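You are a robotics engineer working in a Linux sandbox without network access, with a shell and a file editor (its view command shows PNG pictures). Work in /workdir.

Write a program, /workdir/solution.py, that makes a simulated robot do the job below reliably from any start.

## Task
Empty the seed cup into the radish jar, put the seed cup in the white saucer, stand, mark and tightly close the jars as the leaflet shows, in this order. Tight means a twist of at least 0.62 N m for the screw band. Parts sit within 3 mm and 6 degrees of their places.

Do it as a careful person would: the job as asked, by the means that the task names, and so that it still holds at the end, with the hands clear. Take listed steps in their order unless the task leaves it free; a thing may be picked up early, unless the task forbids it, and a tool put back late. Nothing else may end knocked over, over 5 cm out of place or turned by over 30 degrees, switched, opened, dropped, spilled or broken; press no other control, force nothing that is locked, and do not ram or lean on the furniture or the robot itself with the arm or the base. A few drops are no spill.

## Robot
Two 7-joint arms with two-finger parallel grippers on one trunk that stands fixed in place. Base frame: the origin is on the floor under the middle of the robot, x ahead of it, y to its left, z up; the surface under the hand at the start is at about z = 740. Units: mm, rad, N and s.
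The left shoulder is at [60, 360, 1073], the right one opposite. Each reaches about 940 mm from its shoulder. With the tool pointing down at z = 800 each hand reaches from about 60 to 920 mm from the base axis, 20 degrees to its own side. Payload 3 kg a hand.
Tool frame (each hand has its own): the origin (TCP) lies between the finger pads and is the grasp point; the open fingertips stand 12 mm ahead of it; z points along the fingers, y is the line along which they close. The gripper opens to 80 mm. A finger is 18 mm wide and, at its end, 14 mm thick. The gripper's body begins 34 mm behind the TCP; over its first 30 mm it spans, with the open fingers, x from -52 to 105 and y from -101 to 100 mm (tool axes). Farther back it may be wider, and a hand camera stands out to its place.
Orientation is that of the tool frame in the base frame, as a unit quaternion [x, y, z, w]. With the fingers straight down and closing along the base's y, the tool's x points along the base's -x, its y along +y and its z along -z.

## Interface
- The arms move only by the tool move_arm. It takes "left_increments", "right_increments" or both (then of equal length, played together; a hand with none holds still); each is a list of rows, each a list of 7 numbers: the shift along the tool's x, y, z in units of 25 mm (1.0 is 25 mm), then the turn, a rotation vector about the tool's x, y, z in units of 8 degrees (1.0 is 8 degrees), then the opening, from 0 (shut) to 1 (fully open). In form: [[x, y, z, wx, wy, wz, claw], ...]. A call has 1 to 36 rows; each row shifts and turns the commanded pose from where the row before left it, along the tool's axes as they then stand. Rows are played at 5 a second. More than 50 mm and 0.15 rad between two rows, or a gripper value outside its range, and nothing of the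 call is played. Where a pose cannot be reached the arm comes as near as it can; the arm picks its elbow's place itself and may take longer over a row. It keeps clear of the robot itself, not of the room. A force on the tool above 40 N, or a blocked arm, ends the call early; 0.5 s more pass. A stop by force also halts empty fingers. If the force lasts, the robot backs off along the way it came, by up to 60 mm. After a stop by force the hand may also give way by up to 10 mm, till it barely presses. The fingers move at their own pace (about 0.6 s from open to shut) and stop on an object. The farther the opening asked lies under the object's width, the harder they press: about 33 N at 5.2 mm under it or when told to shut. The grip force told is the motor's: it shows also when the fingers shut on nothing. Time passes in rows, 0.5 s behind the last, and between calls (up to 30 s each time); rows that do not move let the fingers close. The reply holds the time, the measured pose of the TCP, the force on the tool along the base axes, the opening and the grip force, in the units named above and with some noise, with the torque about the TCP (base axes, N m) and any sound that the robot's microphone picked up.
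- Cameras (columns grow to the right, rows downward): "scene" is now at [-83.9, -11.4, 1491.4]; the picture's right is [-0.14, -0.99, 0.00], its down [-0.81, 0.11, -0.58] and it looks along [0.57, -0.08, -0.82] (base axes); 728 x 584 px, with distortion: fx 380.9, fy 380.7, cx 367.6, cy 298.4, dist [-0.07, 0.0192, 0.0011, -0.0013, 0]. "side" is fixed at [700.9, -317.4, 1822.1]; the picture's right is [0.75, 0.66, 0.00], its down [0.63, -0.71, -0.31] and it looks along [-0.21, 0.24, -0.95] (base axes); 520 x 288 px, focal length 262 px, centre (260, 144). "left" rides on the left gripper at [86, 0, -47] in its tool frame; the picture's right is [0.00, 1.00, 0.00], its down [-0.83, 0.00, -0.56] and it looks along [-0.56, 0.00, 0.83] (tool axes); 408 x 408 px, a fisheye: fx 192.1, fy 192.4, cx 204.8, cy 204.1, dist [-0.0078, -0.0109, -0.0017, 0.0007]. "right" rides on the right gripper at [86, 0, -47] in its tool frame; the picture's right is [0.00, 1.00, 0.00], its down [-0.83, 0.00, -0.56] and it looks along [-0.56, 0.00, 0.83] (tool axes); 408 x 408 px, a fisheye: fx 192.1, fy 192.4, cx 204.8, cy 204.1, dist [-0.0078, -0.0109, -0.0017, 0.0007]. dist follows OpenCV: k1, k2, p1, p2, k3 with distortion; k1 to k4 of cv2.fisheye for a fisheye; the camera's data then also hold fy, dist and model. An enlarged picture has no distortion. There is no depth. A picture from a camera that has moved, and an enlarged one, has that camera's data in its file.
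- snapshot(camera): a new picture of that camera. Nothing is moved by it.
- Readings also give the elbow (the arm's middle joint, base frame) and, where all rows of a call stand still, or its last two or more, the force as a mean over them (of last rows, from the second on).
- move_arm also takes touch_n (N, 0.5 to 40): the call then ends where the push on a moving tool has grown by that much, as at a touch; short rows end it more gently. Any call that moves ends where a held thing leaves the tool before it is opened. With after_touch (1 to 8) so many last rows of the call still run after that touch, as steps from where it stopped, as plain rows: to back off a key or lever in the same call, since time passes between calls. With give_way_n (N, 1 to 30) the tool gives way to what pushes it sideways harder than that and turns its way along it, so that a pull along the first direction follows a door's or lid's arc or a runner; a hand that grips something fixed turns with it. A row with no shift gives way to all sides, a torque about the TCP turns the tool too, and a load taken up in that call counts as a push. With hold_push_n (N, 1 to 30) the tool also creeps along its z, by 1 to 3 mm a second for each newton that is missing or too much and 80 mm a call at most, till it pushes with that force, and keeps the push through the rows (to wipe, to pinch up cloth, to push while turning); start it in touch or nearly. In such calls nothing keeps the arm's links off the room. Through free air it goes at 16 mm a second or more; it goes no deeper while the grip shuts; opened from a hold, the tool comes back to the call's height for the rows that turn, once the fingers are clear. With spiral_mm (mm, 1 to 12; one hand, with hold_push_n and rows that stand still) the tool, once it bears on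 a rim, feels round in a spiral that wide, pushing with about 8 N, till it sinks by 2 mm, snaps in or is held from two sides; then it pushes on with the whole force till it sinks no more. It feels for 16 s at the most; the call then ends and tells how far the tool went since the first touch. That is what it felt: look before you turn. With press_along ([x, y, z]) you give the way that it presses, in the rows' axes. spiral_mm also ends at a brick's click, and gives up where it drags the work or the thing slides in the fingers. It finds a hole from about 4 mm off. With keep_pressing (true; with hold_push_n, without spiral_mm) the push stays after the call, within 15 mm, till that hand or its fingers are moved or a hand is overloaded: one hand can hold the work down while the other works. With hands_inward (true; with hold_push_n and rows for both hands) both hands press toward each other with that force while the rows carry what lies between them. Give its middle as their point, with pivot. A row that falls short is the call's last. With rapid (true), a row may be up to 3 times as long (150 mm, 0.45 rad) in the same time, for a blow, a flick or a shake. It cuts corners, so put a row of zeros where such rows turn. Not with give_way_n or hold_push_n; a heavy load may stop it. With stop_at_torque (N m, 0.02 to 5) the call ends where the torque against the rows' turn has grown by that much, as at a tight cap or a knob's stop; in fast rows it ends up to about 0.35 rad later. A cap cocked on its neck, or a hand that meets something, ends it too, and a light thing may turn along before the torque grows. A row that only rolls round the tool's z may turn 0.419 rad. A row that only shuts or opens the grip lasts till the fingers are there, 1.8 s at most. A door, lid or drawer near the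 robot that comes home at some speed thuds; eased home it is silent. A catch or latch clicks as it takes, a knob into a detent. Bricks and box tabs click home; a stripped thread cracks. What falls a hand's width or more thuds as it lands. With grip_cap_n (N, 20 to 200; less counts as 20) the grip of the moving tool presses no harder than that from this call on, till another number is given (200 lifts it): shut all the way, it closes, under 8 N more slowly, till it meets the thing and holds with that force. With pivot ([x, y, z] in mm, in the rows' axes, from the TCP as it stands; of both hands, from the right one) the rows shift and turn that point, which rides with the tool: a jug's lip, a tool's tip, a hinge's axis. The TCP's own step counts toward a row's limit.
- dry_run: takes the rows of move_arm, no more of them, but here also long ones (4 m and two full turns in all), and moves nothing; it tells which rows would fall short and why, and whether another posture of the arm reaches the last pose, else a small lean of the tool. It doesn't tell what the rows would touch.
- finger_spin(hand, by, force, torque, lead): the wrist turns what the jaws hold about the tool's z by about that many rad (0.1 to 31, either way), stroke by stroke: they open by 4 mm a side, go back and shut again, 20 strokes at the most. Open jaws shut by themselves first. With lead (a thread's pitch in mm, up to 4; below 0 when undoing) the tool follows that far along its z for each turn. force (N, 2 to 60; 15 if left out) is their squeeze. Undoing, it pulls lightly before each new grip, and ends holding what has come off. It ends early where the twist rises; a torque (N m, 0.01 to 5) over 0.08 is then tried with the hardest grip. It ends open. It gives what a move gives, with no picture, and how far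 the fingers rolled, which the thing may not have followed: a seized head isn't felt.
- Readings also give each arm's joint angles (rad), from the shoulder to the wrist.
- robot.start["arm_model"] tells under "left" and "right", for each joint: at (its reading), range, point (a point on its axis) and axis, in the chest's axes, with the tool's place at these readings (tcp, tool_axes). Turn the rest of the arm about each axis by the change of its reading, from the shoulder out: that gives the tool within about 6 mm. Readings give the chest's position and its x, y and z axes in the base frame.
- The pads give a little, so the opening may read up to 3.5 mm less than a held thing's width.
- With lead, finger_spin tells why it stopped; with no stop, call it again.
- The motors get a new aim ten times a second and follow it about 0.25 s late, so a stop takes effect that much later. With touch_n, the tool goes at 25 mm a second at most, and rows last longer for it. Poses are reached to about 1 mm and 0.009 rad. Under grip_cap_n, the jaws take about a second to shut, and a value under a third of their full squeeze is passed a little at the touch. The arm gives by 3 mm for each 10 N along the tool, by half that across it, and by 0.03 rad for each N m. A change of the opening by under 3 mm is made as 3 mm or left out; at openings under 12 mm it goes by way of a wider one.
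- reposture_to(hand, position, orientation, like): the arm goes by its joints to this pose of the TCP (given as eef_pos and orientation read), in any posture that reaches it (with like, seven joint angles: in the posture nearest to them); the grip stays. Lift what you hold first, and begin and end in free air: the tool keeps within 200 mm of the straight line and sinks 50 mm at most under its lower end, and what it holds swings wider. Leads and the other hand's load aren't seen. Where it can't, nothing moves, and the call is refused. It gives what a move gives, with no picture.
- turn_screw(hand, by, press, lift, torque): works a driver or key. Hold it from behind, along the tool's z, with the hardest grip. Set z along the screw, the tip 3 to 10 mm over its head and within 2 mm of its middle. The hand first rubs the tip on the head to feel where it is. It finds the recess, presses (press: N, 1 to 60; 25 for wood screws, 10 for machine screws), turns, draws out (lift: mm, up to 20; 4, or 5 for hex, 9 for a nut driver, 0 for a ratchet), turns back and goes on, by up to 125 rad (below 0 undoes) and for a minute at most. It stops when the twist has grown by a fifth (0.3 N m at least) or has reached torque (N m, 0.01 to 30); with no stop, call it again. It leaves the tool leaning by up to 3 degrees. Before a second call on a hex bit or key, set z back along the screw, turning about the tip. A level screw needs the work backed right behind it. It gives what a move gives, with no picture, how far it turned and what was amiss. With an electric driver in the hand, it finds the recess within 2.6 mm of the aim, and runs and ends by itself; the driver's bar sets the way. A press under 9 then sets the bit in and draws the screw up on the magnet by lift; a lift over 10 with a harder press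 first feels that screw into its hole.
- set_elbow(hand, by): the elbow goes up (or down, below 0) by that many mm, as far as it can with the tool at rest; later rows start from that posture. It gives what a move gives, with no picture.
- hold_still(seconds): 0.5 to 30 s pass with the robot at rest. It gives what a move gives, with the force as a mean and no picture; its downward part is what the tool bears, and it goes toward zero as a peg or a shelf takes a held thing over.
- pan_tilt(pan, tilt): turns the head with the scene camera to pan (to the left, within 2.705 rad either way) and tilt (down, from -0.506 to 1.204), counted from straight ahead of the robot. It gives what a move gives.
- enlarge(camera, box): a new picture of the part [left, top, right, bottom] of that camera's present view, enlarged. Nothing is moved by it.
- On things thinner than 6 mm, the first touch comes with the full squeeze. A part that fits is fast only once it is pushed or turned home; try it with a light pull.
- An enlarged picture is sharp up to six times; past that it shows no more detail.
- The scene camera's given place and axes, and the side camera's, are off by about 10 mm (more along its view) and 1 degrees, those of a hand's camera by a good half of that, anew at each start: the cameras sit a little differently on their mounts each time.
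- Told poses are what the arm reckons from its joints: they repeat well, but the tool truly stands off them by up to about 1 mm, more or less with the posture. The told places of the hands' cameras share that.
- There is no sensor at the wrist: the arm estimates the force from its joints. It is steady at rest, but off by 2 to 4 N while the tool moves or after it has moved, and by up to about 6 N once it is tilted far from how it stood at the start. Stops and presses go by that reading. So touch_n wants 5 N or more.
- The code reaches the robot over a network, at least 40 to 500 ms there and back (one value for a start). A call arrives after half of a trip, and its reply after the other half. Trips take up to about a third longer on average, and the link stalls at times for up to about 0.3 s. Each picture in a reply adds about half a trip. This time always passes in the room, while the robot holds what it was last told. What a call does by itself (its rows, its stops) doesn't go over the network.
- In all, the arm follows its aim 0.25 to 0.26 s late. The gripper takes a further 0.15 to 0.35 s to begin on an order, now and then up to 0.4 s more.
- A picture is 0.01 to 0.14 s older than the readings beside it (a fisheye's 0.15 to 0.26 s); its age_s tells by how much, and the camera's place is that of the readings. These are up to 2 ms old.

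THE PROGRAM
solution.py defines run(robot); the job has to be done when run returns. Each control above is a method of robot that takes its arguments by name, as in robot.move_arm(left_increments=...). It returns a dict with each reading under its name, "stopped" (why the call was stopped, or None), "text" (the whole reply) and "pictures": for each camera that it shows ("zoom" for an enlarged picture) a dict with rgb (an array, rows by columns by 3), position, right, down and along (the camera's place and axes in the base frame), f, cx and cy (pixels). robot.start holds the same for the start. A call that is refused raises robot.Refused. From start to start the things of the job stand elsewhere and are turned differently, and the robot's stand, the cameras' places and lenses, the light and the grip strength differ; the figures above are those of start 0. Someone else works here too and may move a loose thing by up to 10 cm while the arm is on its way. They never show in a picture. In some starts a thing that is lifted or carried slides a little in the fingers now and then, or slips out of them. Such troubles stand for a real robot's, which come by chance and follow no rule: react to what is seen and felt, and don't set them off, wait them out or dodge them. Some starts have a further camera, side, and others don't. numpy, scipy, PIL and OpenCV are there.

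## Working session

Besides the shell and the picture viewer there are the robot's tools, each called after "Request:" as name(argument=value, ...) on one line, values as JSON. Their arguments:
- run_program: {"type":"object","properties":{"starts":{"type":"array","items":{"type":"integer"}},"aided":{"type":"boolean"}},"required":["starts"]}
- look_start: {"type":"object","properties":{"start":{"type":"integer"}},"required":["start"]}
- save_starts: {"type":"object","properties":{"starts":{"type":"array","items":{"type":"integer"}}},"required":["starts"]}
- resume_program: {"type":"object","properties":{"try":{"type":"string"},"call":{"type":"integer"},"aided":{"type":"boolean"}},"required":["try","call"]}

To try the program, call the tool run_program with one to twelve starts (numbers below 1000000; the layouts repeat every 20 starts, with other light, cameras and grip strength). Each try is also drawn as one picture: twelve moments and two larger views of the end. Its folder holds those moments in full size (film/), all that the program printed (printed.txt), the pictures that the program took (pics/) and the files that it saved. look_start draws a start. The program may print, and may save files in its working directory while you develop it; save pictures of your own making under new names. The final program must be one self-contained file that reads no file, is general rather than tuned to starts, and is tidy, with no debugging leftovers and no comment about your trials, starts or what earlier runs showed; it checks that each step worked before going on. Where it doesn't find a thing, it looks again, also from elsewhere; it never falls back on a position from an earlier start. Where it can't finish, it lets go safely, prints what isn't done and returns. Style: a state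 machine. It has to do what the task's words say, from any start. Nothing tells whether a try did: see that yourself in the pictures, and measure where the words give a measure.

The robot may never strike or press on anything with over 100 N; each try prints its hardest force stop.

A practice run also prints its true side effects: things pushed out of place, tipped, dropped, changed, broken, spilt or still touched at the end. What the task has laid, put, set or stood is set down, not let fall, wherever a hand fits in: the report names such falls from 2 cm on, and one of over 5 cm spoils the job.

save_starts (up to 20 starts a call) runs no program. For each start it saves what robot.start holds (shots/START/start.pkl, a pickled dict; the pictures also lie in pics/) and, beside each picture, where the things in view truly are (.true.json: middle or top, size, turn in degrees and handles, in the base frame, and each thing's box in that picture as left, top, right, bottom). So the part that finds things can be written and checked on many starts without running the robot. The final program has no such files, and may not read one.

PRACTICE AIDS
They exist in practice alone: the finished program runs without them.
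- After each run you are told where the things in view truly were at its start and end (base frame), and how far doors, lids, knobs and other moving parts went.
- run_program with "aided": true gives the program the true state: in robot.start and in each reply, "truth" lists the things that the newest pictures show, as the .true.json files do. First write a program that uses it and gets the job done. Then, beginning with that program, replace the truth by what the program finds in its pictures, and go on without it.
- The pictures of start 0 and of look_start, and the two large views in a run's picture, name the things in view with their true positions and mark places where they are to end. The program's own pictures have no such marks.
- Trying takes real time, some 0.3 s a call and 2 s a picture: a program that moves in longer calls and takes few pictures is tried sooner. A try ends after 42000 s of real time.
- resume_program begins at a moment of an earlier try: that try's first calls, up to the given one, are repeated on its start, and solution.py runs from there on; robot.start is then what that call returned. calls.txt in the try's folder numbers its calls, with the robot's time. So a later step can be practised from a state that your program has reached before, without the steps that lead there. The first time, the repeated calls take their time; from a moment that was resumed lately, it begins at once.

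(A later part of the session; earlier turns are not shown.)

```bash
cd /workdir && sed -n 345,690p src/80_job.py
```

```text
    def stand_moves(self, places):
        """Hands, their ways to the web between two wells and on, and the places at which that leaves the stand."""
        stand = self.scene.stand
        hang, _, opening, _ = GRIP["stand"]
        for place in islice(places, 12):
            for hand, left in product(self.hands, (43, -43)):
                for pick in self.grasps(hand, stand, stand.turn + np.arange(-360, 361, 180), xy=stand.spot(14, left)):
                    yaws = pick[0][-1, 3] + wrap(place.turn - stand.turn) + np.array([-360, 0, 360])
                    for way, _ in self.seats(hand, place.spot(14, left), TABLE, yaws, hang=hang, after=pick,
                                             without=self.scene.on_stand(), opening=opening):
                        yield hand, pick[0], way, place

    def move_stand(self, places):
        """Carries the stand, whose wells are empty, to one of these places."""
        stand = self.scene.stand
        self.park_both()
        move = first(self.stand_moves(places))
        if not move:
            raise NoWay("there is no way to move the stand")
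        hand, pick, way, place = move
        self.take(hand, stand, pick)
        self.stand_start = self.stand_start or copy.copy(stand)
        self.approach(hand, way)
        self.lower(hand, way)
        stand.turn = place.turn
        self.let_go(hand, place.xy, TABLE)
        self.locate_stand()
        if np.linalg.norm(stand.xy - place.xy) > 4.5 or abs(wrap(stand.turn - place.turn)) > 2.5:
            raise Trouble("the stand has not come to its place")

    def ready_stand(self):
        self.locate_stand()
        if not self.workable(self.scene.stand):
            self.look_round()
            for jar in sorted(self.scene.jars.values(), key=lambda jar: jar.xy[1]):
                if jar.xy[1] < 200 and not first(self.work_places()):
                    self.shift(jar, lambda: jar.xy[1] > 250)
            self.move_stand(self.work_places())

    def wait_aside(self, jar):
        """Stands a closed jar clear of the stand's way back, on the side of the hand that will put it in again."""
        end = self.end_places()[0]
        hand = self.hand_at(end)
        self.pick(hand, jar)
        self.put_aside(hand, [xy for xy in self.scene.free_places(jar, hand.side)
                              if min(np.linalg.norm(xy - stand.xy) for stand in (self.scene.stand, end)) > 195])
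        jar.placed = True
        self.locate(hand, jar)

    def return_stand(self):
        """Takes a stand that had to be moved far back to where it was."""
        jars = self.scene.jars.values()
        if not self.scene.stand.measured:
            self.locate_stand()
        if self.astray():
            for jar in jars:
                if jar.foot == WELL_FLOOR:
                    self.wait_aside(jar)
            self.locate_stand()
            self.move_stand(self.end_places())

    def stand_jar(self, seed):
        stand, jar = self.scene.stand, self.scene.jars[seed]
        if not stand.measured:
            self.ready_stand() if jar.kind == "jar" else self.locate_stand()
        hand = self.hand_for(jar)
        jar.placed = not hand.held and jar.foot == WELL_FLOOR and np.linalg.norm(jar.xy - stand.well(seed)) < 20
        if self.sits(hand, jar):
            return
        hang, _, opening, _ = GRIP[jar.kind]
        leans = [lean for lean in LEANS
                 if first(self.seats(hand, stand.well(seed), WELL_FLOOR, hand.yaws, lean, hang=hang, opening=opening,
                                     without=[jar], after=([hand.home], ELBOW_UP), height=carry_height(hang)))]
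        self.fetch(hand, jar, *self.postures(hand, leans or LEANS))
        stand.placed = False  # it is looked for anew unless its well is seen
        xy, _, _ = self.measure(hand, "well", stand.well(seed), STAND_TOP, within=12)
        stand.placed = True
        self.carry(hand, xy, WELL_FLOOR, hand.yaws, play=1.8, depth=WELL_DEPTH)
        self.leave(hand, xy, WELL_FLOOR)

    # ------------------------------------------------------------ screens, bands and markers

    def fit_screen(self, seed):
        hand, jar, screen = self.right, self.scene.jars[seed], self.scene.screens[seed]
        if self.sits(hand, screen):
            return
        self.pick(hand, screen)
        self.locate(hand, jar)
        self.carry(hand, jar.xy, SCREEN_FOOT, hand.yaws, slack=4.0, play=1.2, depth=JAR_TOP - SCREEN_FOOT)
        self.leave(hand, jar.xy, SCREEN_FOOT)

    @staticmethod
    def stroke(hand, band):
        """Turns the gripped band on under a light push and winds the hand back; tells whether it has come down."""
        hand.roll(5, rate=1, hold_push_n=9)
        before = hand.at[2]
        hand.roll(STROKE - 5, hold_push_n=9)
        after = hand.at[2]
        band.foot = max(after + 0.5 - GRIP["band"][0], BAND_HOME)
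        hand.jaws(GRIP["band"][2])
        hand.go(at_height(hand.goal, band.top + 27), step=15)
        hand.roll(-STROKE)
        return before - after > 0.8

    def fit_band(self, seed):
        """Sets a band on and turns it down its thread until the jar turns along."""
        hand, screen, band = self.right, self.scene.screens[seed], self.scene.bands[seed]
        wound = bearing(screen.xy - hand.arm.points[1, :2]) + 180
        if band.placed:
            self.locate(hand, band, wound)
            hand.opening = GRIP["band"][2]
            self.approach(hand, self.plan(hand, "the band", self.grasps, band, wound))
        else:
            self.pick(hand, band)
            self.locate(hand, screen, wound)
            self.carry(hand, screen.xy + self.band_offset, BAND_LOOSE, wound, slack=3.0, play=1.0,
                       depth=screen.top - BAND_LOOSE)
            self.band_offset += 0.6 * (hand.at[:2] - screen.xy - self.band_offset)
            hand.unload().rests_at(hand.at[:2], BAND_LOOSE)
            band.placed = True
            self.stroke(hand, band)
        for _ in range(4):
            hand.trim(pose(band.xy, band.top + 22, wound))
            hand.go(pose(band.xy, band.foot + GRIP["band"][0], wound), step=5, touch_n=8)
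            hand.jaws(0, grip_cap_n=200)
            self.check_gap(hand, GRIP["band"][1], band)
            if not self.stroke(hand, band):
                break
        band.foot = BAND_HOME
        if not self.locate(hand, band, wound):
            raise Trouble("the band is not down on the jar")
        self.scene.close(seed)

    def mark_jar(self, seed):
        hand, stand, marker = self.right, self.scene.stand, self.scene.markers[seed]
        xy, top = stand.slot(seed), WELL_FLOOR + HEIGHT["marker"]
        self.hover(hand, xy, top)
        if self.sight(hand, "marker", xy, top, stand.turn)[0] > FAINT_SCORE["marker"] and not hand.held:
            marker.xy, marker.foot, marker.turn, marker.placed = xy, WELL_FLOOR, stand.turn, True
            if self.sits(hand, marker):
                return
        else:
            xy, _, _ = self.measure(hand, "slot", xy, STAND_TOP, stand.turn, within=8)
        self.fetch(hand, marker, np.array([0.0, 180.0]), MARKER_LEAN)
        self.carry(hand, xy, WELL_FLOOR, marker_yaw(stand), play=1.2, depth=WELL_DEPTH, margin=2.0)
        marker.turn = stand.turn
        self.leave(hand, xy, WELL_FLOOR)

    def check_marker(self, seed):
        marker = self.scene.markers[seed]
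        marker.placed = self.locate(self.hand_near(marker), marker)

    # ------------------------------------------------------------ tightening

    def twist(self):
        """Twists the band against the other hand's hold, and gives the greatest twist that both hands felt."""
        top, holder = self.right, self.left

        def felt(step):
            top.roll(step)
            holder.read(top.reply)
            return (top.moment[2] - holder.moment[2]) / 2

        top.roll(3)  # the wrist's own friction now acts as it will in the twist
        slack, twists = np.mean([felt(0.5) for _ in range(5)]), [0.0]
        holder.jaws(0, grip_cap_n=200)
        holder.rest()
        self.check_gap(holder, 56.5, "jar")
        while len(twists) < 25 and twists[-1] < AMPLY_TIGHT and top.holds():
            twists.append(felt(2) - slack)
        return max(np.convolve(twists, [0.5, 0.5]).max(), max(twists) - TWIST_NOISE)

    def hand_back(self):
        """Leaves the jar to the right hand alone, once that is sure to hold it."""
        top, holder = self.right, self.left
        for lower in (0, 7, 14):
            if not top.holds() and holder.opening == 0:
                top.jaws(80)
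                top.trim(at_height(STATION, STATION[2] - lower))
                top.jaws(0)
        holder.jaws(80)
        top.trim(at_height(STATION, top.goal[2]))

    def hold_and_twist(self):
        """Holds the jar at the station with the left hand while the right one twists, with new holds if need be."""
        holder, greatest = self.left, 0.0
        before, close = (pose(HOLD[:2] - distance * heading(HOLD[3]), *HOLD[2:]) for distance in (90, 45))
        holder.opening = 80
        holder.go(READY, before, step=48, turn=8.3)
        try:
            holder.trim(close)
            if holder.move(HOLD, step=5, touch_n=8):
                raise Blocked("something is in the way of the fingers at the jar")
            for _ in range(3):
                try:
                    greatest = max(greatest, self.twist())
                finally:
                    self.hand_back()
                if greatest > SURELY_TIGHT:
                    break
            return greatest
        finally:
            holder.go(before, step=25)
            holder.go(READY, step=48, turn=8.3)

    def tighten(self, seed):
        """Lifts the jar by its band and twists that tight."""
        hand, jar = self.right, self.scene.jars[seed]
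        self.pick(hand, jar, cost=abs(hand.yaws - STATION[3]) / 60)
        self.travel(hand, self.plan(hand, "the other hand", self.options, STATION)[1:])
        hand.trim(STATION)
        self.check_gap(hand, hand.width, jar)
        twist = self.hold_and_twist()
        if twist < TIGHT:
            raise Trouble(f"the twist was only {twist:.2f} N m")
        print(f"The {seed} jar's band took {twist:.2f} N m.")
        with suppress(NoWay):
            if self.astray() and self.hand_at(self.end_places()[0]) is hand:
                self.wait_aside(jar)

    # ------------------------------------------------------------ things that have fallen over

    def swings(self, hand, thing, fallen, yaws, lean, swing, rise):
        """Ways to a fallen thing and on to a free place, where the hand leans on by the swing and ends this much higher."""
        hang, _, opening, _ = GRIP[fallen.kind]
        hang = max(hang, band_middle(fallen.tilt))
        for pick in islice(self.grasps(hand, fallen, yaws, lean, hang=hang, without=[thing], margin=2.5), 2):
            for xy in self.scene.free_places(thing, hand.side)[::3]:
                for way, _ in self.seats(hand, xy, self.scene.ground(xy, thing), hand.yaws, lean + swing, hang=hang + rise,
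                                         after=pick, without=[thing], opening=opening, height=CARRY + hang + rise):
                    yield pick[0], way

    def ways_up(self, hand, thing, fallen):
        """Ways that stand a jar up, that swing a band upright or else onto its edge, or that pinch a marker's top."""
        rounds = np.arange(-720, 721, 360)
        if thing.kind == "marker":
            top = fallen.spot(PINCH_HANG - PLATE_MIDDLE, 0)
            for pinch, _ in self.grasps(hand, fallen, fallen.turn + rounds, PINCH_LEAN, top, PINCH_HEIGHT,
                                        without=[thing], margin=3.0):
                yield pinch, None
        elif thing.kind == "band":
            swing = min(fallen.tilt - 15, BAND_SWING)
            middle, then = band_middle(fallen.tilt), band_middle(fallen.tilt - swing)
            rise = then - middle - max(GRIP[fallen.kind][0] - middle, 0) * (1 - heading(swing)[0])
            turns = np.arange(0, 360, 30) if fallen.tilt == 180 else np.array([fallen.turn])
            for sense, lean in product((1, -1), (-14, 0, -28, 15, -42, 30, -57)):
                if -57 <= lean + sense * swing <= 30:
                    yaws = np.add.outer(turns + 90 - 90 * sense, rounds).ravel()
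                    yield from self.swings(hand, thing, fallen, yaws, lean, sense * swing, rise)
        else:
            rise = LABEL_MIDDLE - GRIP[fallen.kind][0]
            for lean in (15, 0):
                yield from self.swings(hand, thing, fallen, fallen.turn + 180 + rounds, lean, -90, rise)

    def stand_up(self, hand, thing, fallen, pick, way):
        """Follows one of the ways up. A marker goes straight into its slot."""
        self.take(hand, fallen, pick)
        if thing.kind == "marker":
            hand.held, hand.hang, hand.ahead, hand.origin[4] = thing, PINCH_HANG, hand.hang - 2, PINCH_LEAN + 90
            return self.mark_jar(thing.seed)
        xy, foot = way[-1, :2], self.scene.ground(way[-1, :2], thing)
        hand.held, hand.hang, hand.origin[4], thing.returned = thing, way[-1, 2] - foot, way[-1, 4], True
        thing.tips_to = way[-1, 3] + 180 * (way[-1, 4] < pick[-1, 4])
        self.approach(hand, way)
        self.lower(hand, way)
        self.let_go(hand, xy, foot)

    def lay_ready(self, hand, thing, fallen):
        """Lays a fallen thing on a free place, turned so that there is a way up; tells whether it can."""
        for lean in (0, -14, 15, -28, 30):
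            for pick, way in self.swings(hand, thing, fallen, fallen.turn + np.arange(-720, 721, 180), lean, 0, 0):
                flat = Thing(fallen.kind, way[-1, :2], fallen.turn + way[-1, 3] - pick[-1, 3])
                flat.foot, flat.tilt = self.scene.ground(flat.xy, flat), fallen.tilt
                if self.scene.free(flat.spot(-45, 0), thing) > 35 and first(self.ways_up(hand, thing, flat)):
                    self.take(hand, fallen, pick)
                    self.carry(hand, flat.xy, flat.foot, way[-1, 3], slack=PROPPED, depth=PROPPED,
                               hang=max(hand.hang, 15), without=[thing])
                    self.let_go(hand, flat.xy, flat.foot)
                    thing.xy, thing.foot, thing.tips_to = flat.xy, flat.foot, flat.turn
                    return True
        return False

    def pick_up(self, thing):
        """Looks once more for a thing that was missed. If it has fallen over, it is stood up step by step."""
        hand = self.hand_for(thing)
        for _ in range(TRIES):
            with suppress(Missing, NoWay):
                return self.locate(hand, thing)
            fallen = (self.find_band if thing.kind == "band" else self.find_fallen)(hand, thing)
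            if not fallen:
                break
            thing.rests_at(fallen.xy, fallen.foot)
            if thing.kind != "band" or fallen.tilt > 15:
                self.park(hand, ELBOW_UP)
                ways = first(self.ways_up(hand, thing, fallen))
                try:
                    if ways:
                        self.stand_up(hand, thing, fallen, *ways)
                    elif not self.lay_ready(hand, thing, fallen):
                        self.clear_round(thing)
                except Blocked:  # it lies aslant on something, so it is taken higher up and laid flat
                    fallen.foot = hand.at[2] + 4 - GRIP[fallen.kind][0]
                    self.park(hand, ELBOW_UP)
                    self.lay_ready(hand, thing, fallen) or self.clear_round(thing)

    # ------------------------------------------------------------ trouble

    def free_hands(self):
        """Forgets a load that is lost, puts back one that is held, and opens the fingers."""
        for hand in self.hands:
            hand.rest()
            if hand.held and not hand.holds():
                hand.unload().measured = False
            if hand.held:
                self.put_back(hand)
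            elif hand.opening == 0:
                hand.jaws(min(hand.gap + SPARE, 80))

    def recover(self):
        self.free_hands()
        self.look_round()
        for thing in self.scene.parts:
            if thing.absent and thing.kind != "screen":
                self.pick_up(thing)

    def set_down(self, hand):
        """Lowers a load where it came from till it touches, and lets go."""
        if hand.held:
            self.travel(hand, routes(hand.goal, hand.origin, height=CARRY + hand.hang)[0, 1:3])
            hand.move(at_height(hand.origin, hand.origin[2] - 10), step=4, touch_n=7)
            self.let_go(hand, hand.held.xy, hand.held.foot)

    def give_up(self):
        for action in (self.free_hands, *(partial(self.set_down, hand) for hand in self.hands), self.park_both):
            try:
                action()
            except (Trouble, self.robot.Refused) as trouble:
                print(f"Trying to let go: {trouble}")


def run(robot):
    Job(robot).run()
```

```bash
cd /workdir && cat src/70_work.py
```

```text
# ---------------------------------------------------------------- looking, taking and putting

# For each kind: the TCP's height over its foot, the gap when it is held, the opening round it, the grip's limit.
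# A band is gripped by its upper part, as a fingertip can catch at its lower edge.
GRIP = {"cup": (24, 38.5, 54, 20), "jar": (102.5, 48.3, 66, 200), "closed jar": (111.5, 55.5, 69, 200),
        "stand": (27, 26.5, 42, 200), "screen": (18.5, 47.5, 62, 20), "band": (18, 55.5, 69, 200),
        "marker": (40, 44, 58, 20), "lying marker": (24, 44, 56, 20),
        "lying jar": (34, 57, 76, 200), "lying closed jar": (34, 57, 76, 200), "lying band": (22, 55.5, 72, 200)}
HEIGHT_DOUBT = {"cup": 4.0, "saucer": 4.0, "jar": 8.0, "closed jar": 3.0, "screen": 3.0, "band": 2.0, "marker": 9.0}
LEANS = (0.0, 20.0, -20.0, 35.0, -35.0)  # of a hand that grips from above
SPARE = 11.0  # how much the fingers open to let go
SLIDE = 16.0  # how far a load may have slid down in the fingers
PROBES = 24  # how often a load is lowered in search of its seat
CLEAR_SCORE, SURE_SCORE = 0.35, 0.55  # the least score of an outline seen aslant, and from straight above
FAINT_SCORE = {"marker": 0.25, "slot": 0.5, "lying jar": 0.25, "lying closed jar": 0.25, "lying band": 0.41}


def next_probe(landings, yaw, play):
    """The likeliest place of a seat with this play, after these landings on its edge.

    A load sits least surely across the fingers. Old landings tell less, as the seat may have moved,
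    and the first one may have been no more than a rub.
    """
    steps = np.arange(-7, 7.1, 0.25)
    own = lattice(steps, steps, [0])[:, :2]
    spots = landings[0][:2] + own @ heading(np.array([yaw, yaw + 90]))
    odds = (1 + (own[:, 0] / 2.4) ** 2 + (own[:, 1] / 2.1) ** 2) ** -2
    for age, landing in enumerate(reversed(landings[1:])):
        odds *= 1 - 0.98 ** (1 + age) * np.exp(-(np.linalg.norm(spots - landing[:2], axis=1) / play) ** 4)
    return spots[np.argmax(odds)]


class Worker:
    """Both hands and what they know of the scene."""

    def __init__(self, robot):
        self.robot = robot
        self.left, self.right = self.hands = Hand(robot, "left"), Hand(robot, "right")
        self.scene = Scene(robot)

    # ------------------------------------------------------------ moving about

    def options(self, hand, *goals, cost=0.0, without=(), opening=None, after=None, height=None, margin=5.0):
        """Ways to some of the goals, best first; after = (way, joints) plans on from another way's end."""
        start, joints = (after[0][-1], after[1]) if after else (hand.goal, hand.joints)
        ways = routes(start, *goals, height=height or carry_height(hand.hang))
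        shape = hand_shape(opening or (hand.width + SPARE if hand.held else hand.opening))
        return rank_ways(hand.arm, joints, ways, cost, shape, self.scene.blocks(hand.held, *without), margin)

    def plan(self, hand, what, search, *arguments, **options):
        """The best way that a search finds: from where the hand is, or else by way of its home."""
        for way, _ in search(hand, *arguments, **options):
            return way
        for posture in (ELBOW_UP, ELBOW_OUT):
            for way, _ in search(hand, *arguments, after=([hand.home], posture), **options):
                self.park(hand, posture)
                return way
        raise NoWay(f"the {hand.name} hand has no free way to {what}")

    def travel(self, hand, corners):
        other = self.right if hand is self.left else self.left
        if other.goal[1] * other.side < 300:
            self.park(other)
        hand.go(*corners, **({"step": 30, "turn": 7} if hand.held else {"step": 48, "turn": 8.3}))

    def approach(self, hand, way):
        """Follows a way to its last pose but one, going down with care."""
        self.travel(hand, way[1:-2])
        hand.go(way[-2], step=5, touch_n=10)
        hand.trim(way[-2])

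    @staticmethod
    def park(hand, posture=None):
        if np.abs(hand.goal - hand.home).max() > 1:
            hand.go(*routes(hand.goal, hand.home, height=1000)[0, 1:], step=30 if hand.held else 48, turn=8.3)
        if posture is not None and np.abs(hand.joints - posture).max() > 0.1:
            hand.reposture(hand.home, posture)

    def park_both(self):
        for hand in sorted(self.hands, key=lambda hand: -hand.goal[2]):
            self.park(hand, None if hand.held else ELBOW_UP)

    # ------------------------------------------------------------ looking

    def look_round(self):
        """Finds the loose things with the head's camera, and with the hands' cameras where that fails."""
        scene = self.scene
        self.park_both()
        things = [thing for thing in scene.fixtures + scene.loose() if thing not in (self.left.held, self.right.held)]
        missing = scene.survey(scene.head_views(), things, by_head=True)
        missing = [thing for thing in missing if thing not in scene.fixtures or thing not in scene.known]
        if missing:
            missing = scene.survey([view for hand in self.hands for view in self.overlook(hand)], missing, by_head=False)
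        unknown = [str(thing) for thing in missing if thing not in scene.known]
        if unknown:
            raise Trouble("not in sight: " + ", ".join(unknown))

    def overlook(self, hand):
        """Pictures of the hand's half of the table."""
        if hand.held:
            return []
        hand.go(pose((450, 270 * hand.side), 1100, 0), step=48)
        hand.rest(2)
        views = [hand.look(lattice([x - 145, x + 145], hand.side * (y + np.array([-160, 160])), [TABLE, TABLE + 70]))
                 for x in (530, 800) for y in (130, 420)]
        self.park(hand)
        return views

    def hover(self, hand, xy, z, prefer=None):
        """Takes the hand's camera straight over a place."""
        height = max(z + LOOK + hand.lens_at[2], carry_height(hand.hang))
        goals = pose(xy - (tool_axes(hand.yaws, 0) @ hand.lens_at)[:, :2], height, hand.yaws)
        cost = 0.0 if prefer is None else abs(hand.yaws - prefer) / 60
        self.travel(hand, self.plan(hand, "a view", self.options, goals, cost=cost)[1:])
        hand.rest(2)

    def sight(self, hand, kind, xy, z, turn=None, within=8.0):
        """Score, place, turn and height of an outline near a place, as seen from where the hand is."""
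        outline = TOP_VIEW[kind]
        span = np.abs(outline[0]).max() + within + 4
        view = hand.look_at(xy, z, span)
        chart = Closeup(view.without_shading() if kind == "marker" else view, xy, span)
        score, xy, turn, scale = chart.fit(z, outline, turn, within)
        top = view.at + (lifted(xy, z) - view.at) / scale
        return score, top[:2], turn, top[2]

    def measure(self, hand, kind, xy, z, turn=None, prefer=None, within=20.0):
        """Place, turn and height of an outline that should be near a place, as seen from straight above."""
        for _ in range(3):
            self.hover(hand, xy, z, prefer)
            score, xy, turn, height = self.sight(hand, kind, xy, z, turn, within)
            if score < FAINT_SCORE.get(kind, SURE_SCORE) or abs(height - z) > 30:
                break
            if np.linalg.norm(xy - (hand.at + hand.axes @ hand.lens_at)[:2]) < 7:
                return xy, turn, height
            within, prefer = 8.0, hand.goal[3]
        raise Missing(f"no {kind} is seen where it was")

    def locate(self, hand, thing, prefer=None):
        """Measures a thing's place, and tells whether it stands as high as was thought."""
        turn = thing.turn if thing.kind == "marker" else None
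        within = 18 + 2 * self.scene.doubt(thing)
        try:
            xy, turn, height = self.measure(hand, thing.kind, thing.xy, thing.top, turn, prefer, within)
            if thing.kind == "band" and not thing.placed:
                if self.sight(hand, "upturned band", xy, height)[0] > self.sight(hand, "band", xy, height)[0]:
                    raise Missing("the band lies upside down")
        except Missing:
            thing.placed, thing.measured = False, False
            thing.absent.append(thing.xy)
            raise
        thing.turn = turn or 0.0
        self.scene.correct(thing, xy)
        if abs(height - thing.top) < HEIGHT_DOUBT[thing.kind]:
            return True
        thing.foot = max(height - HEIGHT[thing.kind], self.scene.ground(xy, thing))
        return False

    def find_fallen(self, hand, thing):
        """A jar or a marker that lies on its side, found by its colour and then by its outline; or None."""
        scene, fallen = self.scene, Thing("lying " + thing.kind, seed=thing.seed)
        middle = HEIGHT[fallen.kind] / 2
        for by_head in (True, False):
            self.park_both()
            fits = [(0.0,)]
            for xy in scene.patches(scene.head_views() if by_head else self.overlook(hand), fallen, by_head):
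                z = scene.ground(xy, fallen) + middle
                with suppress(NoWay):
                    self.hover(hand, xy, z + 100)
                    chart = Closeup(hand.look_at(xy, z, 100), xy, 120, 1.0)
                    fits.append(chart.any_way(z, TOP_VIEW[fallen.kind], chart.near(xy, 45), 4))
            score, *place = max(fits, key=lambda fit: fit[0])
            if score > CLEAR_SCORE:
                fallen.xy, fallen.turn = place
                z = scene.ground(fallen.xy, fallen) + middle
                fallen.xy, fallen.turn, _ = self.measure(hand, fallen.kind, fallen.xy, z, fallen.turn, within=10.0)
                fallen.foot = scene.ground(fallen.xy, fallen)
                return fallen
        return None

    def sight_band(self, hand, band, xy, rise, within, tried=()):
        """The score and the place of a band near a place, whichever way up it lies."""
        self.hover(hand, xy, TABLE + 25 + rise)
        chart = Closeup(hand.look_at(xy, TABLE + 25, within + 35), xy, within + 40, 0.7 + rise / 300)
        allowed = chart.near(xy, within) & (room(lifted(chart.xy, BOARD_RIM + 4), self.scene.blocks(band)) > 5)
        for place in tried:
            allowed &= ~chart.near(place, 25)
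        ground = self.scene.ground(xy, band)
        score, xy, turn, tilt = max(((*chart.any_way(ground + band_middle(tilt), outline, allowed, 10), tilt)
                                     for tilt, outline in TIPPED_VIEW.items()), key=lambda fit: fit[0])
        if abs(tilt - 90) < 20 and abs(wrap(turn - band.tips_to)) > 90:  # on its edge, both ways round look alike
            turn, tilt = wrap(turn + 180), 180 - tilt
        fallen = Thing("lying band", xy, turn)
        fallen.foot, fallen.tilt = self.scene.ground(xy, band), tilt
        return score, fallen

    def band_places(self, hand, band):
        """Where a band was, and then the places that look most like one in views from high up."""
        yield band.xy
        spots, tried = list(lattice([540, 720], np.arange(-420, 121, 180), [0])[:, :2]), []
        for xy in sorted(2 * spots, key=lambda xy: np.linalg.norm(xy - band.xy)):
            with suppress(NoWay):
                score, fallen = self.sight_band(hand, band, xy, 200, 130, tried)
                if score > CLEAR_SCORE:
                    tried.append(fallen.xy)
                    yield fallen.xy

    def find_band(self, hand, band):
        """A band that may have tipped over, as seen from straight above; or None."""
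        for xy in self.band_places(hand, band):
            with suppress(NoWay):
                score, fallen = self.sight_band(hand, band, xy, 0, 35)
                if score > CLEAR_SCORE:
                    score, fallen = self.sight_band(hand, band, fallen.xy, 0, 10)
                if score > FAINT_SCORE[fallen.kind]:
                    return fallen
        return None

    def confirm(self, hand, thing):
        """Makes sure that a round thing is still where it was measured, now that the hand is close."""
        kind, z = ("label", thing.foot + LABEL_TOP) if thing.kind == "jar" else (thing.kind, thing.top)
        score, xy, _, _ = self.sight(hand, kind, thing.xy, z)
        if score > SURE_SCORE and np.linalg.norm(xy - thing.xy) < 4:
            return
        close, before = hand.goal, thing.xy
        self.locate(hand, thing, close[3])
        if np.linalg.norm(thing.xy - before) > 2.5:
            raise Trouble(f"the {thing} has moved")
        self.approach(hand, routes(hand.goal, close, close, height=hand.goal[2])[0])

    def calibrate(self, hand):
        """Finds how the hand's camera sits on its mount, from views of one round thing."""
        things = [self.scene.saucer] if hand is self.left else list(self.scene.bands.values())
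        thing = min(things, key=lambda thing: (len(thing.absent), np.linalg.norm(thing.xy - hand.home[:2])))
        hand.mount, sights, z = np.zeros(6), [], thing.top
        outline, xy, within = TOP_VIEW[thing.kind], thing.xy, 25 + 2 * self.scene.doubt(thing)
        radius = np.abs(outline[0]).max()
        for yaw, rise in ((-30, 130), (-30, 100), (-30, 0), (30, 0), (90, 0), (150, 0), (150, 100)):
            yaw *= -hand.side
            goal = pose(xy + hand.lens_at[0] * heading(yaw), CARRY + 5 + rise, yaw)
            self.travel(hand, self.plan(hand, "a view", self.options, goal)[1:])
            hand.rest(2)
            view = hand.look_at(xy, z, radius + within + 4)
            score, found, _, scale = Closeup(view, xy, radius + within + 4).fit(z, outline, None, within)
            if score < SURE_SCORE:
                thing.absent.append(thing.xy)
                raise Missing(f"the {thing} is not seen where it was")
            sights.append((view, view.project(lifted(found + scale * radius * heading(np.arange(0, 360, 90)), z))))
            xy, within = found, 30.0

        def errors(guess):
            misses = []
            for view, pixels in sights[1:]:  # the first view only serves to find it
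                points = view.corrected(guess[:6]).meet(pixels, z)
                middle = points.mean(0)
                misses += [*(middle - guess[6:]) / 0.3, (np.linalg.norm(points - middle, axis=1).mean() - radius) / 0.1]
            return np.array([*misses, *guess[:3] / 5, *guess[3:6] / 0.6])

        solution = least_squares(errors, [0, 0, 0, 0, 0, 0, *xy])
        if np.abs(solution.fun[:-6]).max() > 7:
            raise Trouble(f"the views of the {thing} disagree")
        hand.mount = solution.x[:6]
        self.scene.correct(thing, solution.x[6:])

    # ------------------------------------------------------------ taking

    @staticmethod
    def check_gap(hand, width, what):
        if abs(hand.gap - width) > 3:
            raise Trouble(f"the {hand.name} fingers are {hand.gap:.0f} mm apart, not on the {what}")

    @staticmethod
    def postures(hand, leans=LEANS):
        """Yaws and leans for a grip from above."""
        return [grid.ravel() for grid in np.meshgrid(hand.yaws, leans)]

    def grasps(self, hand, thing, yaws, lean=0.0, xy=None, hang=None, without=(), **options):
        """Ways that bring the open fingers round a thing."""
        usual, _, opening, _ = GRIP[thing.kind]
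        goals = pose(thing.xy if xy is None else xy, thing.foot + (hang or usual), yaws, lean)
        return self.options(hand, at_height(goals, thing.top + 22), goals, opening=opening,
                            without=[thing, *without, *self.scene.pile(thing.xy)], **options)

    def take(self, hand, thing, way):
        """Follows a way down to a thing, grips it and lifts it a little."""
        _, width, hand.opening, limit = GRIP[thing.kind]
        self.approach(hand, way)
        if thing.kind in RADIUS:
            self.confirm(hand, thing)
        if hand.move(way[-1], step=5, touch_n=8):
            raise Blocked(f"something is in the way of the fingers at the {thing}")
        if thing.kind == "lying marker":  # the fingertips feel for what it lies on, and stay just over that
            hand.move(at_height(way[-1], thing.foot + 8), step=1.2, touch_n=5.5)
            hand.go(at_height(hand.goal, hand.goal[2] + 0.8))
        hand.jaws(0, grip_cap_n=limit)
        hand.rest(2)
        self.check_gap(hand, width, thing)
        hand.held, hand.origin, hand.width, hand.hang = thing, hand.goal.copy(), width, hand.goal[2] - thing.foot
        thing.placed = False
        hand.go(at_height(hand.goal, hand.goal[2] + 15), step=5)
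        self.check_gap(hand, width, thing)

    def fetch(self, hand, thing, yaws, lean=0.0, cost=0.0):
        """Measures a thing's place and takes it, unless the hand has it already."""
        if hand.held is thing:
            return
        if hand.strayed():
            self.park(hand, ELBOW_UP)
        cost = cost + np.abs(lean) / 4
        likely = first(self.grasps(hand, thing, yaws + thing.turn, lean, cost=cost))
        self.locate(hand, thing, likely and likely[0][-1, 3])
        self.take(hand, thing, self.plan(hand, f"the {thing}", self.grasps, thing, yaws + thing.turn, lean, cost=cost))

    # ------------------------------------------------------------ putting

    def seats(self, hand, xy, foot, yaws, lean=0.0, depth=SLIDE, hang=None, without=(), **options):
        """Ways that put the load's foot down at a place, the last part straight down over this depth."""
        goals = pose(xy - hand.ahead * heading(yaws), foot + (hang or hand.hang), yaws, lean)
        return self.options(hand, at_height(goals, goals[..., 2] + depth + 5), goals,
                            without=[*without, *self.scene.pile(xy)], **options)

    def lower(self, hand, way, slack=SLIDE, play=None):
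        """Lowers the load to a way's end. Where it lands on an edge, it is lifted a little and tried beside."""
        seat = way[-1]
        aim, landings, drifts = seat[:2], [], []
        while True:
            self.check_gap(hand, hand.width, hand.held)
            hand.move(at_height(hand.goal, seat[2] - 7), step=1.2, touch_n=5.5)
            self.check_gap(hand, hand.width, hand.held)
            over = hand.at[2] - seat[2]
            if over < -5.5:
                raise Trouble(f"nothing bears the {hand.held}")
            if over < slack:
                return
            landings = [landing for landing in landings if landing[2] < hand.at[2] + 3.5] + [hand.at]
            drifts.append(hand.at[:2] - aim)
            if not play or len(landings) == PROBES:
                raise Trouble(f"the {hand.held} stops {over:.0f} mm over its seat")
            aim = next_probe(landings, seat[3], play) - np.mean(drifts, axis=0)
            hand.go(at_height(hand.goal, hand.at[2] + 3), step=5)
            hand.trim(pose(aim, hand.goal[2], *seat[3:]))

    def carry(self, hand, xy, foot, yaws, slack=SLIDE, play=None, onto=None, **options):
        """Brings the load to rest at a place."""
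        way = self.plan(hand, f"the {hand.held}'s place", self.seats, xy, foot, yaws, hand.origin[4], **options)
        self.approach(hand, way)
        if onto:
            self.confirm(hand, onto)
        self.lower(hand, way, slack, play)

    @staticmethod
    def let_go(hand, xy, foot):
        """Opens the fingers and draws them up from the load, which now rests at this place."""
        hand.jaws(hand.width + SPARE)
        hand.unload().rests_at(xy, foot)
        hand.go(at_height(hand.goal, hand.goal[2] + 30), step=15)

    def put_aside(self, hand, places=None):
        """Stands the load on a free place."""
        thing = hand.held
        for xy in places or self.scene.free_places(thing, hand.side):
            foot = self.scene.ground(xy, thing)
            if first(self.seats(hand, xy, foot, hand.yaws, hand.origin[4])):
                self.carry(hand, xy, foot, hand.yaws)
                return self.let_go(hand, xy, foot)
        raise NoWay(f"there is no free place for the {thing}")

    def put_back(self, hand):
        """Returns the load to where it was taken; if that has not helped before, it goes to another place."""
        thing, origin = hand.held, hand.origin
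        if thing.returned and thing.kind in RADIUS:
            return self.put_aside(hand)
        thing.returned = True
        yaws = hand.yaws if thing.kind in RADIUS else origin[3]
        self.carry(hand, origin[:2], thing.foot, yaws, play=1.5, depth=WELL_DEPTH, margin=2.0,
                   cost=abs(yaws - origin[3]) / 30)
        self.let_go(hand, thing.xy, thing.foot)
```

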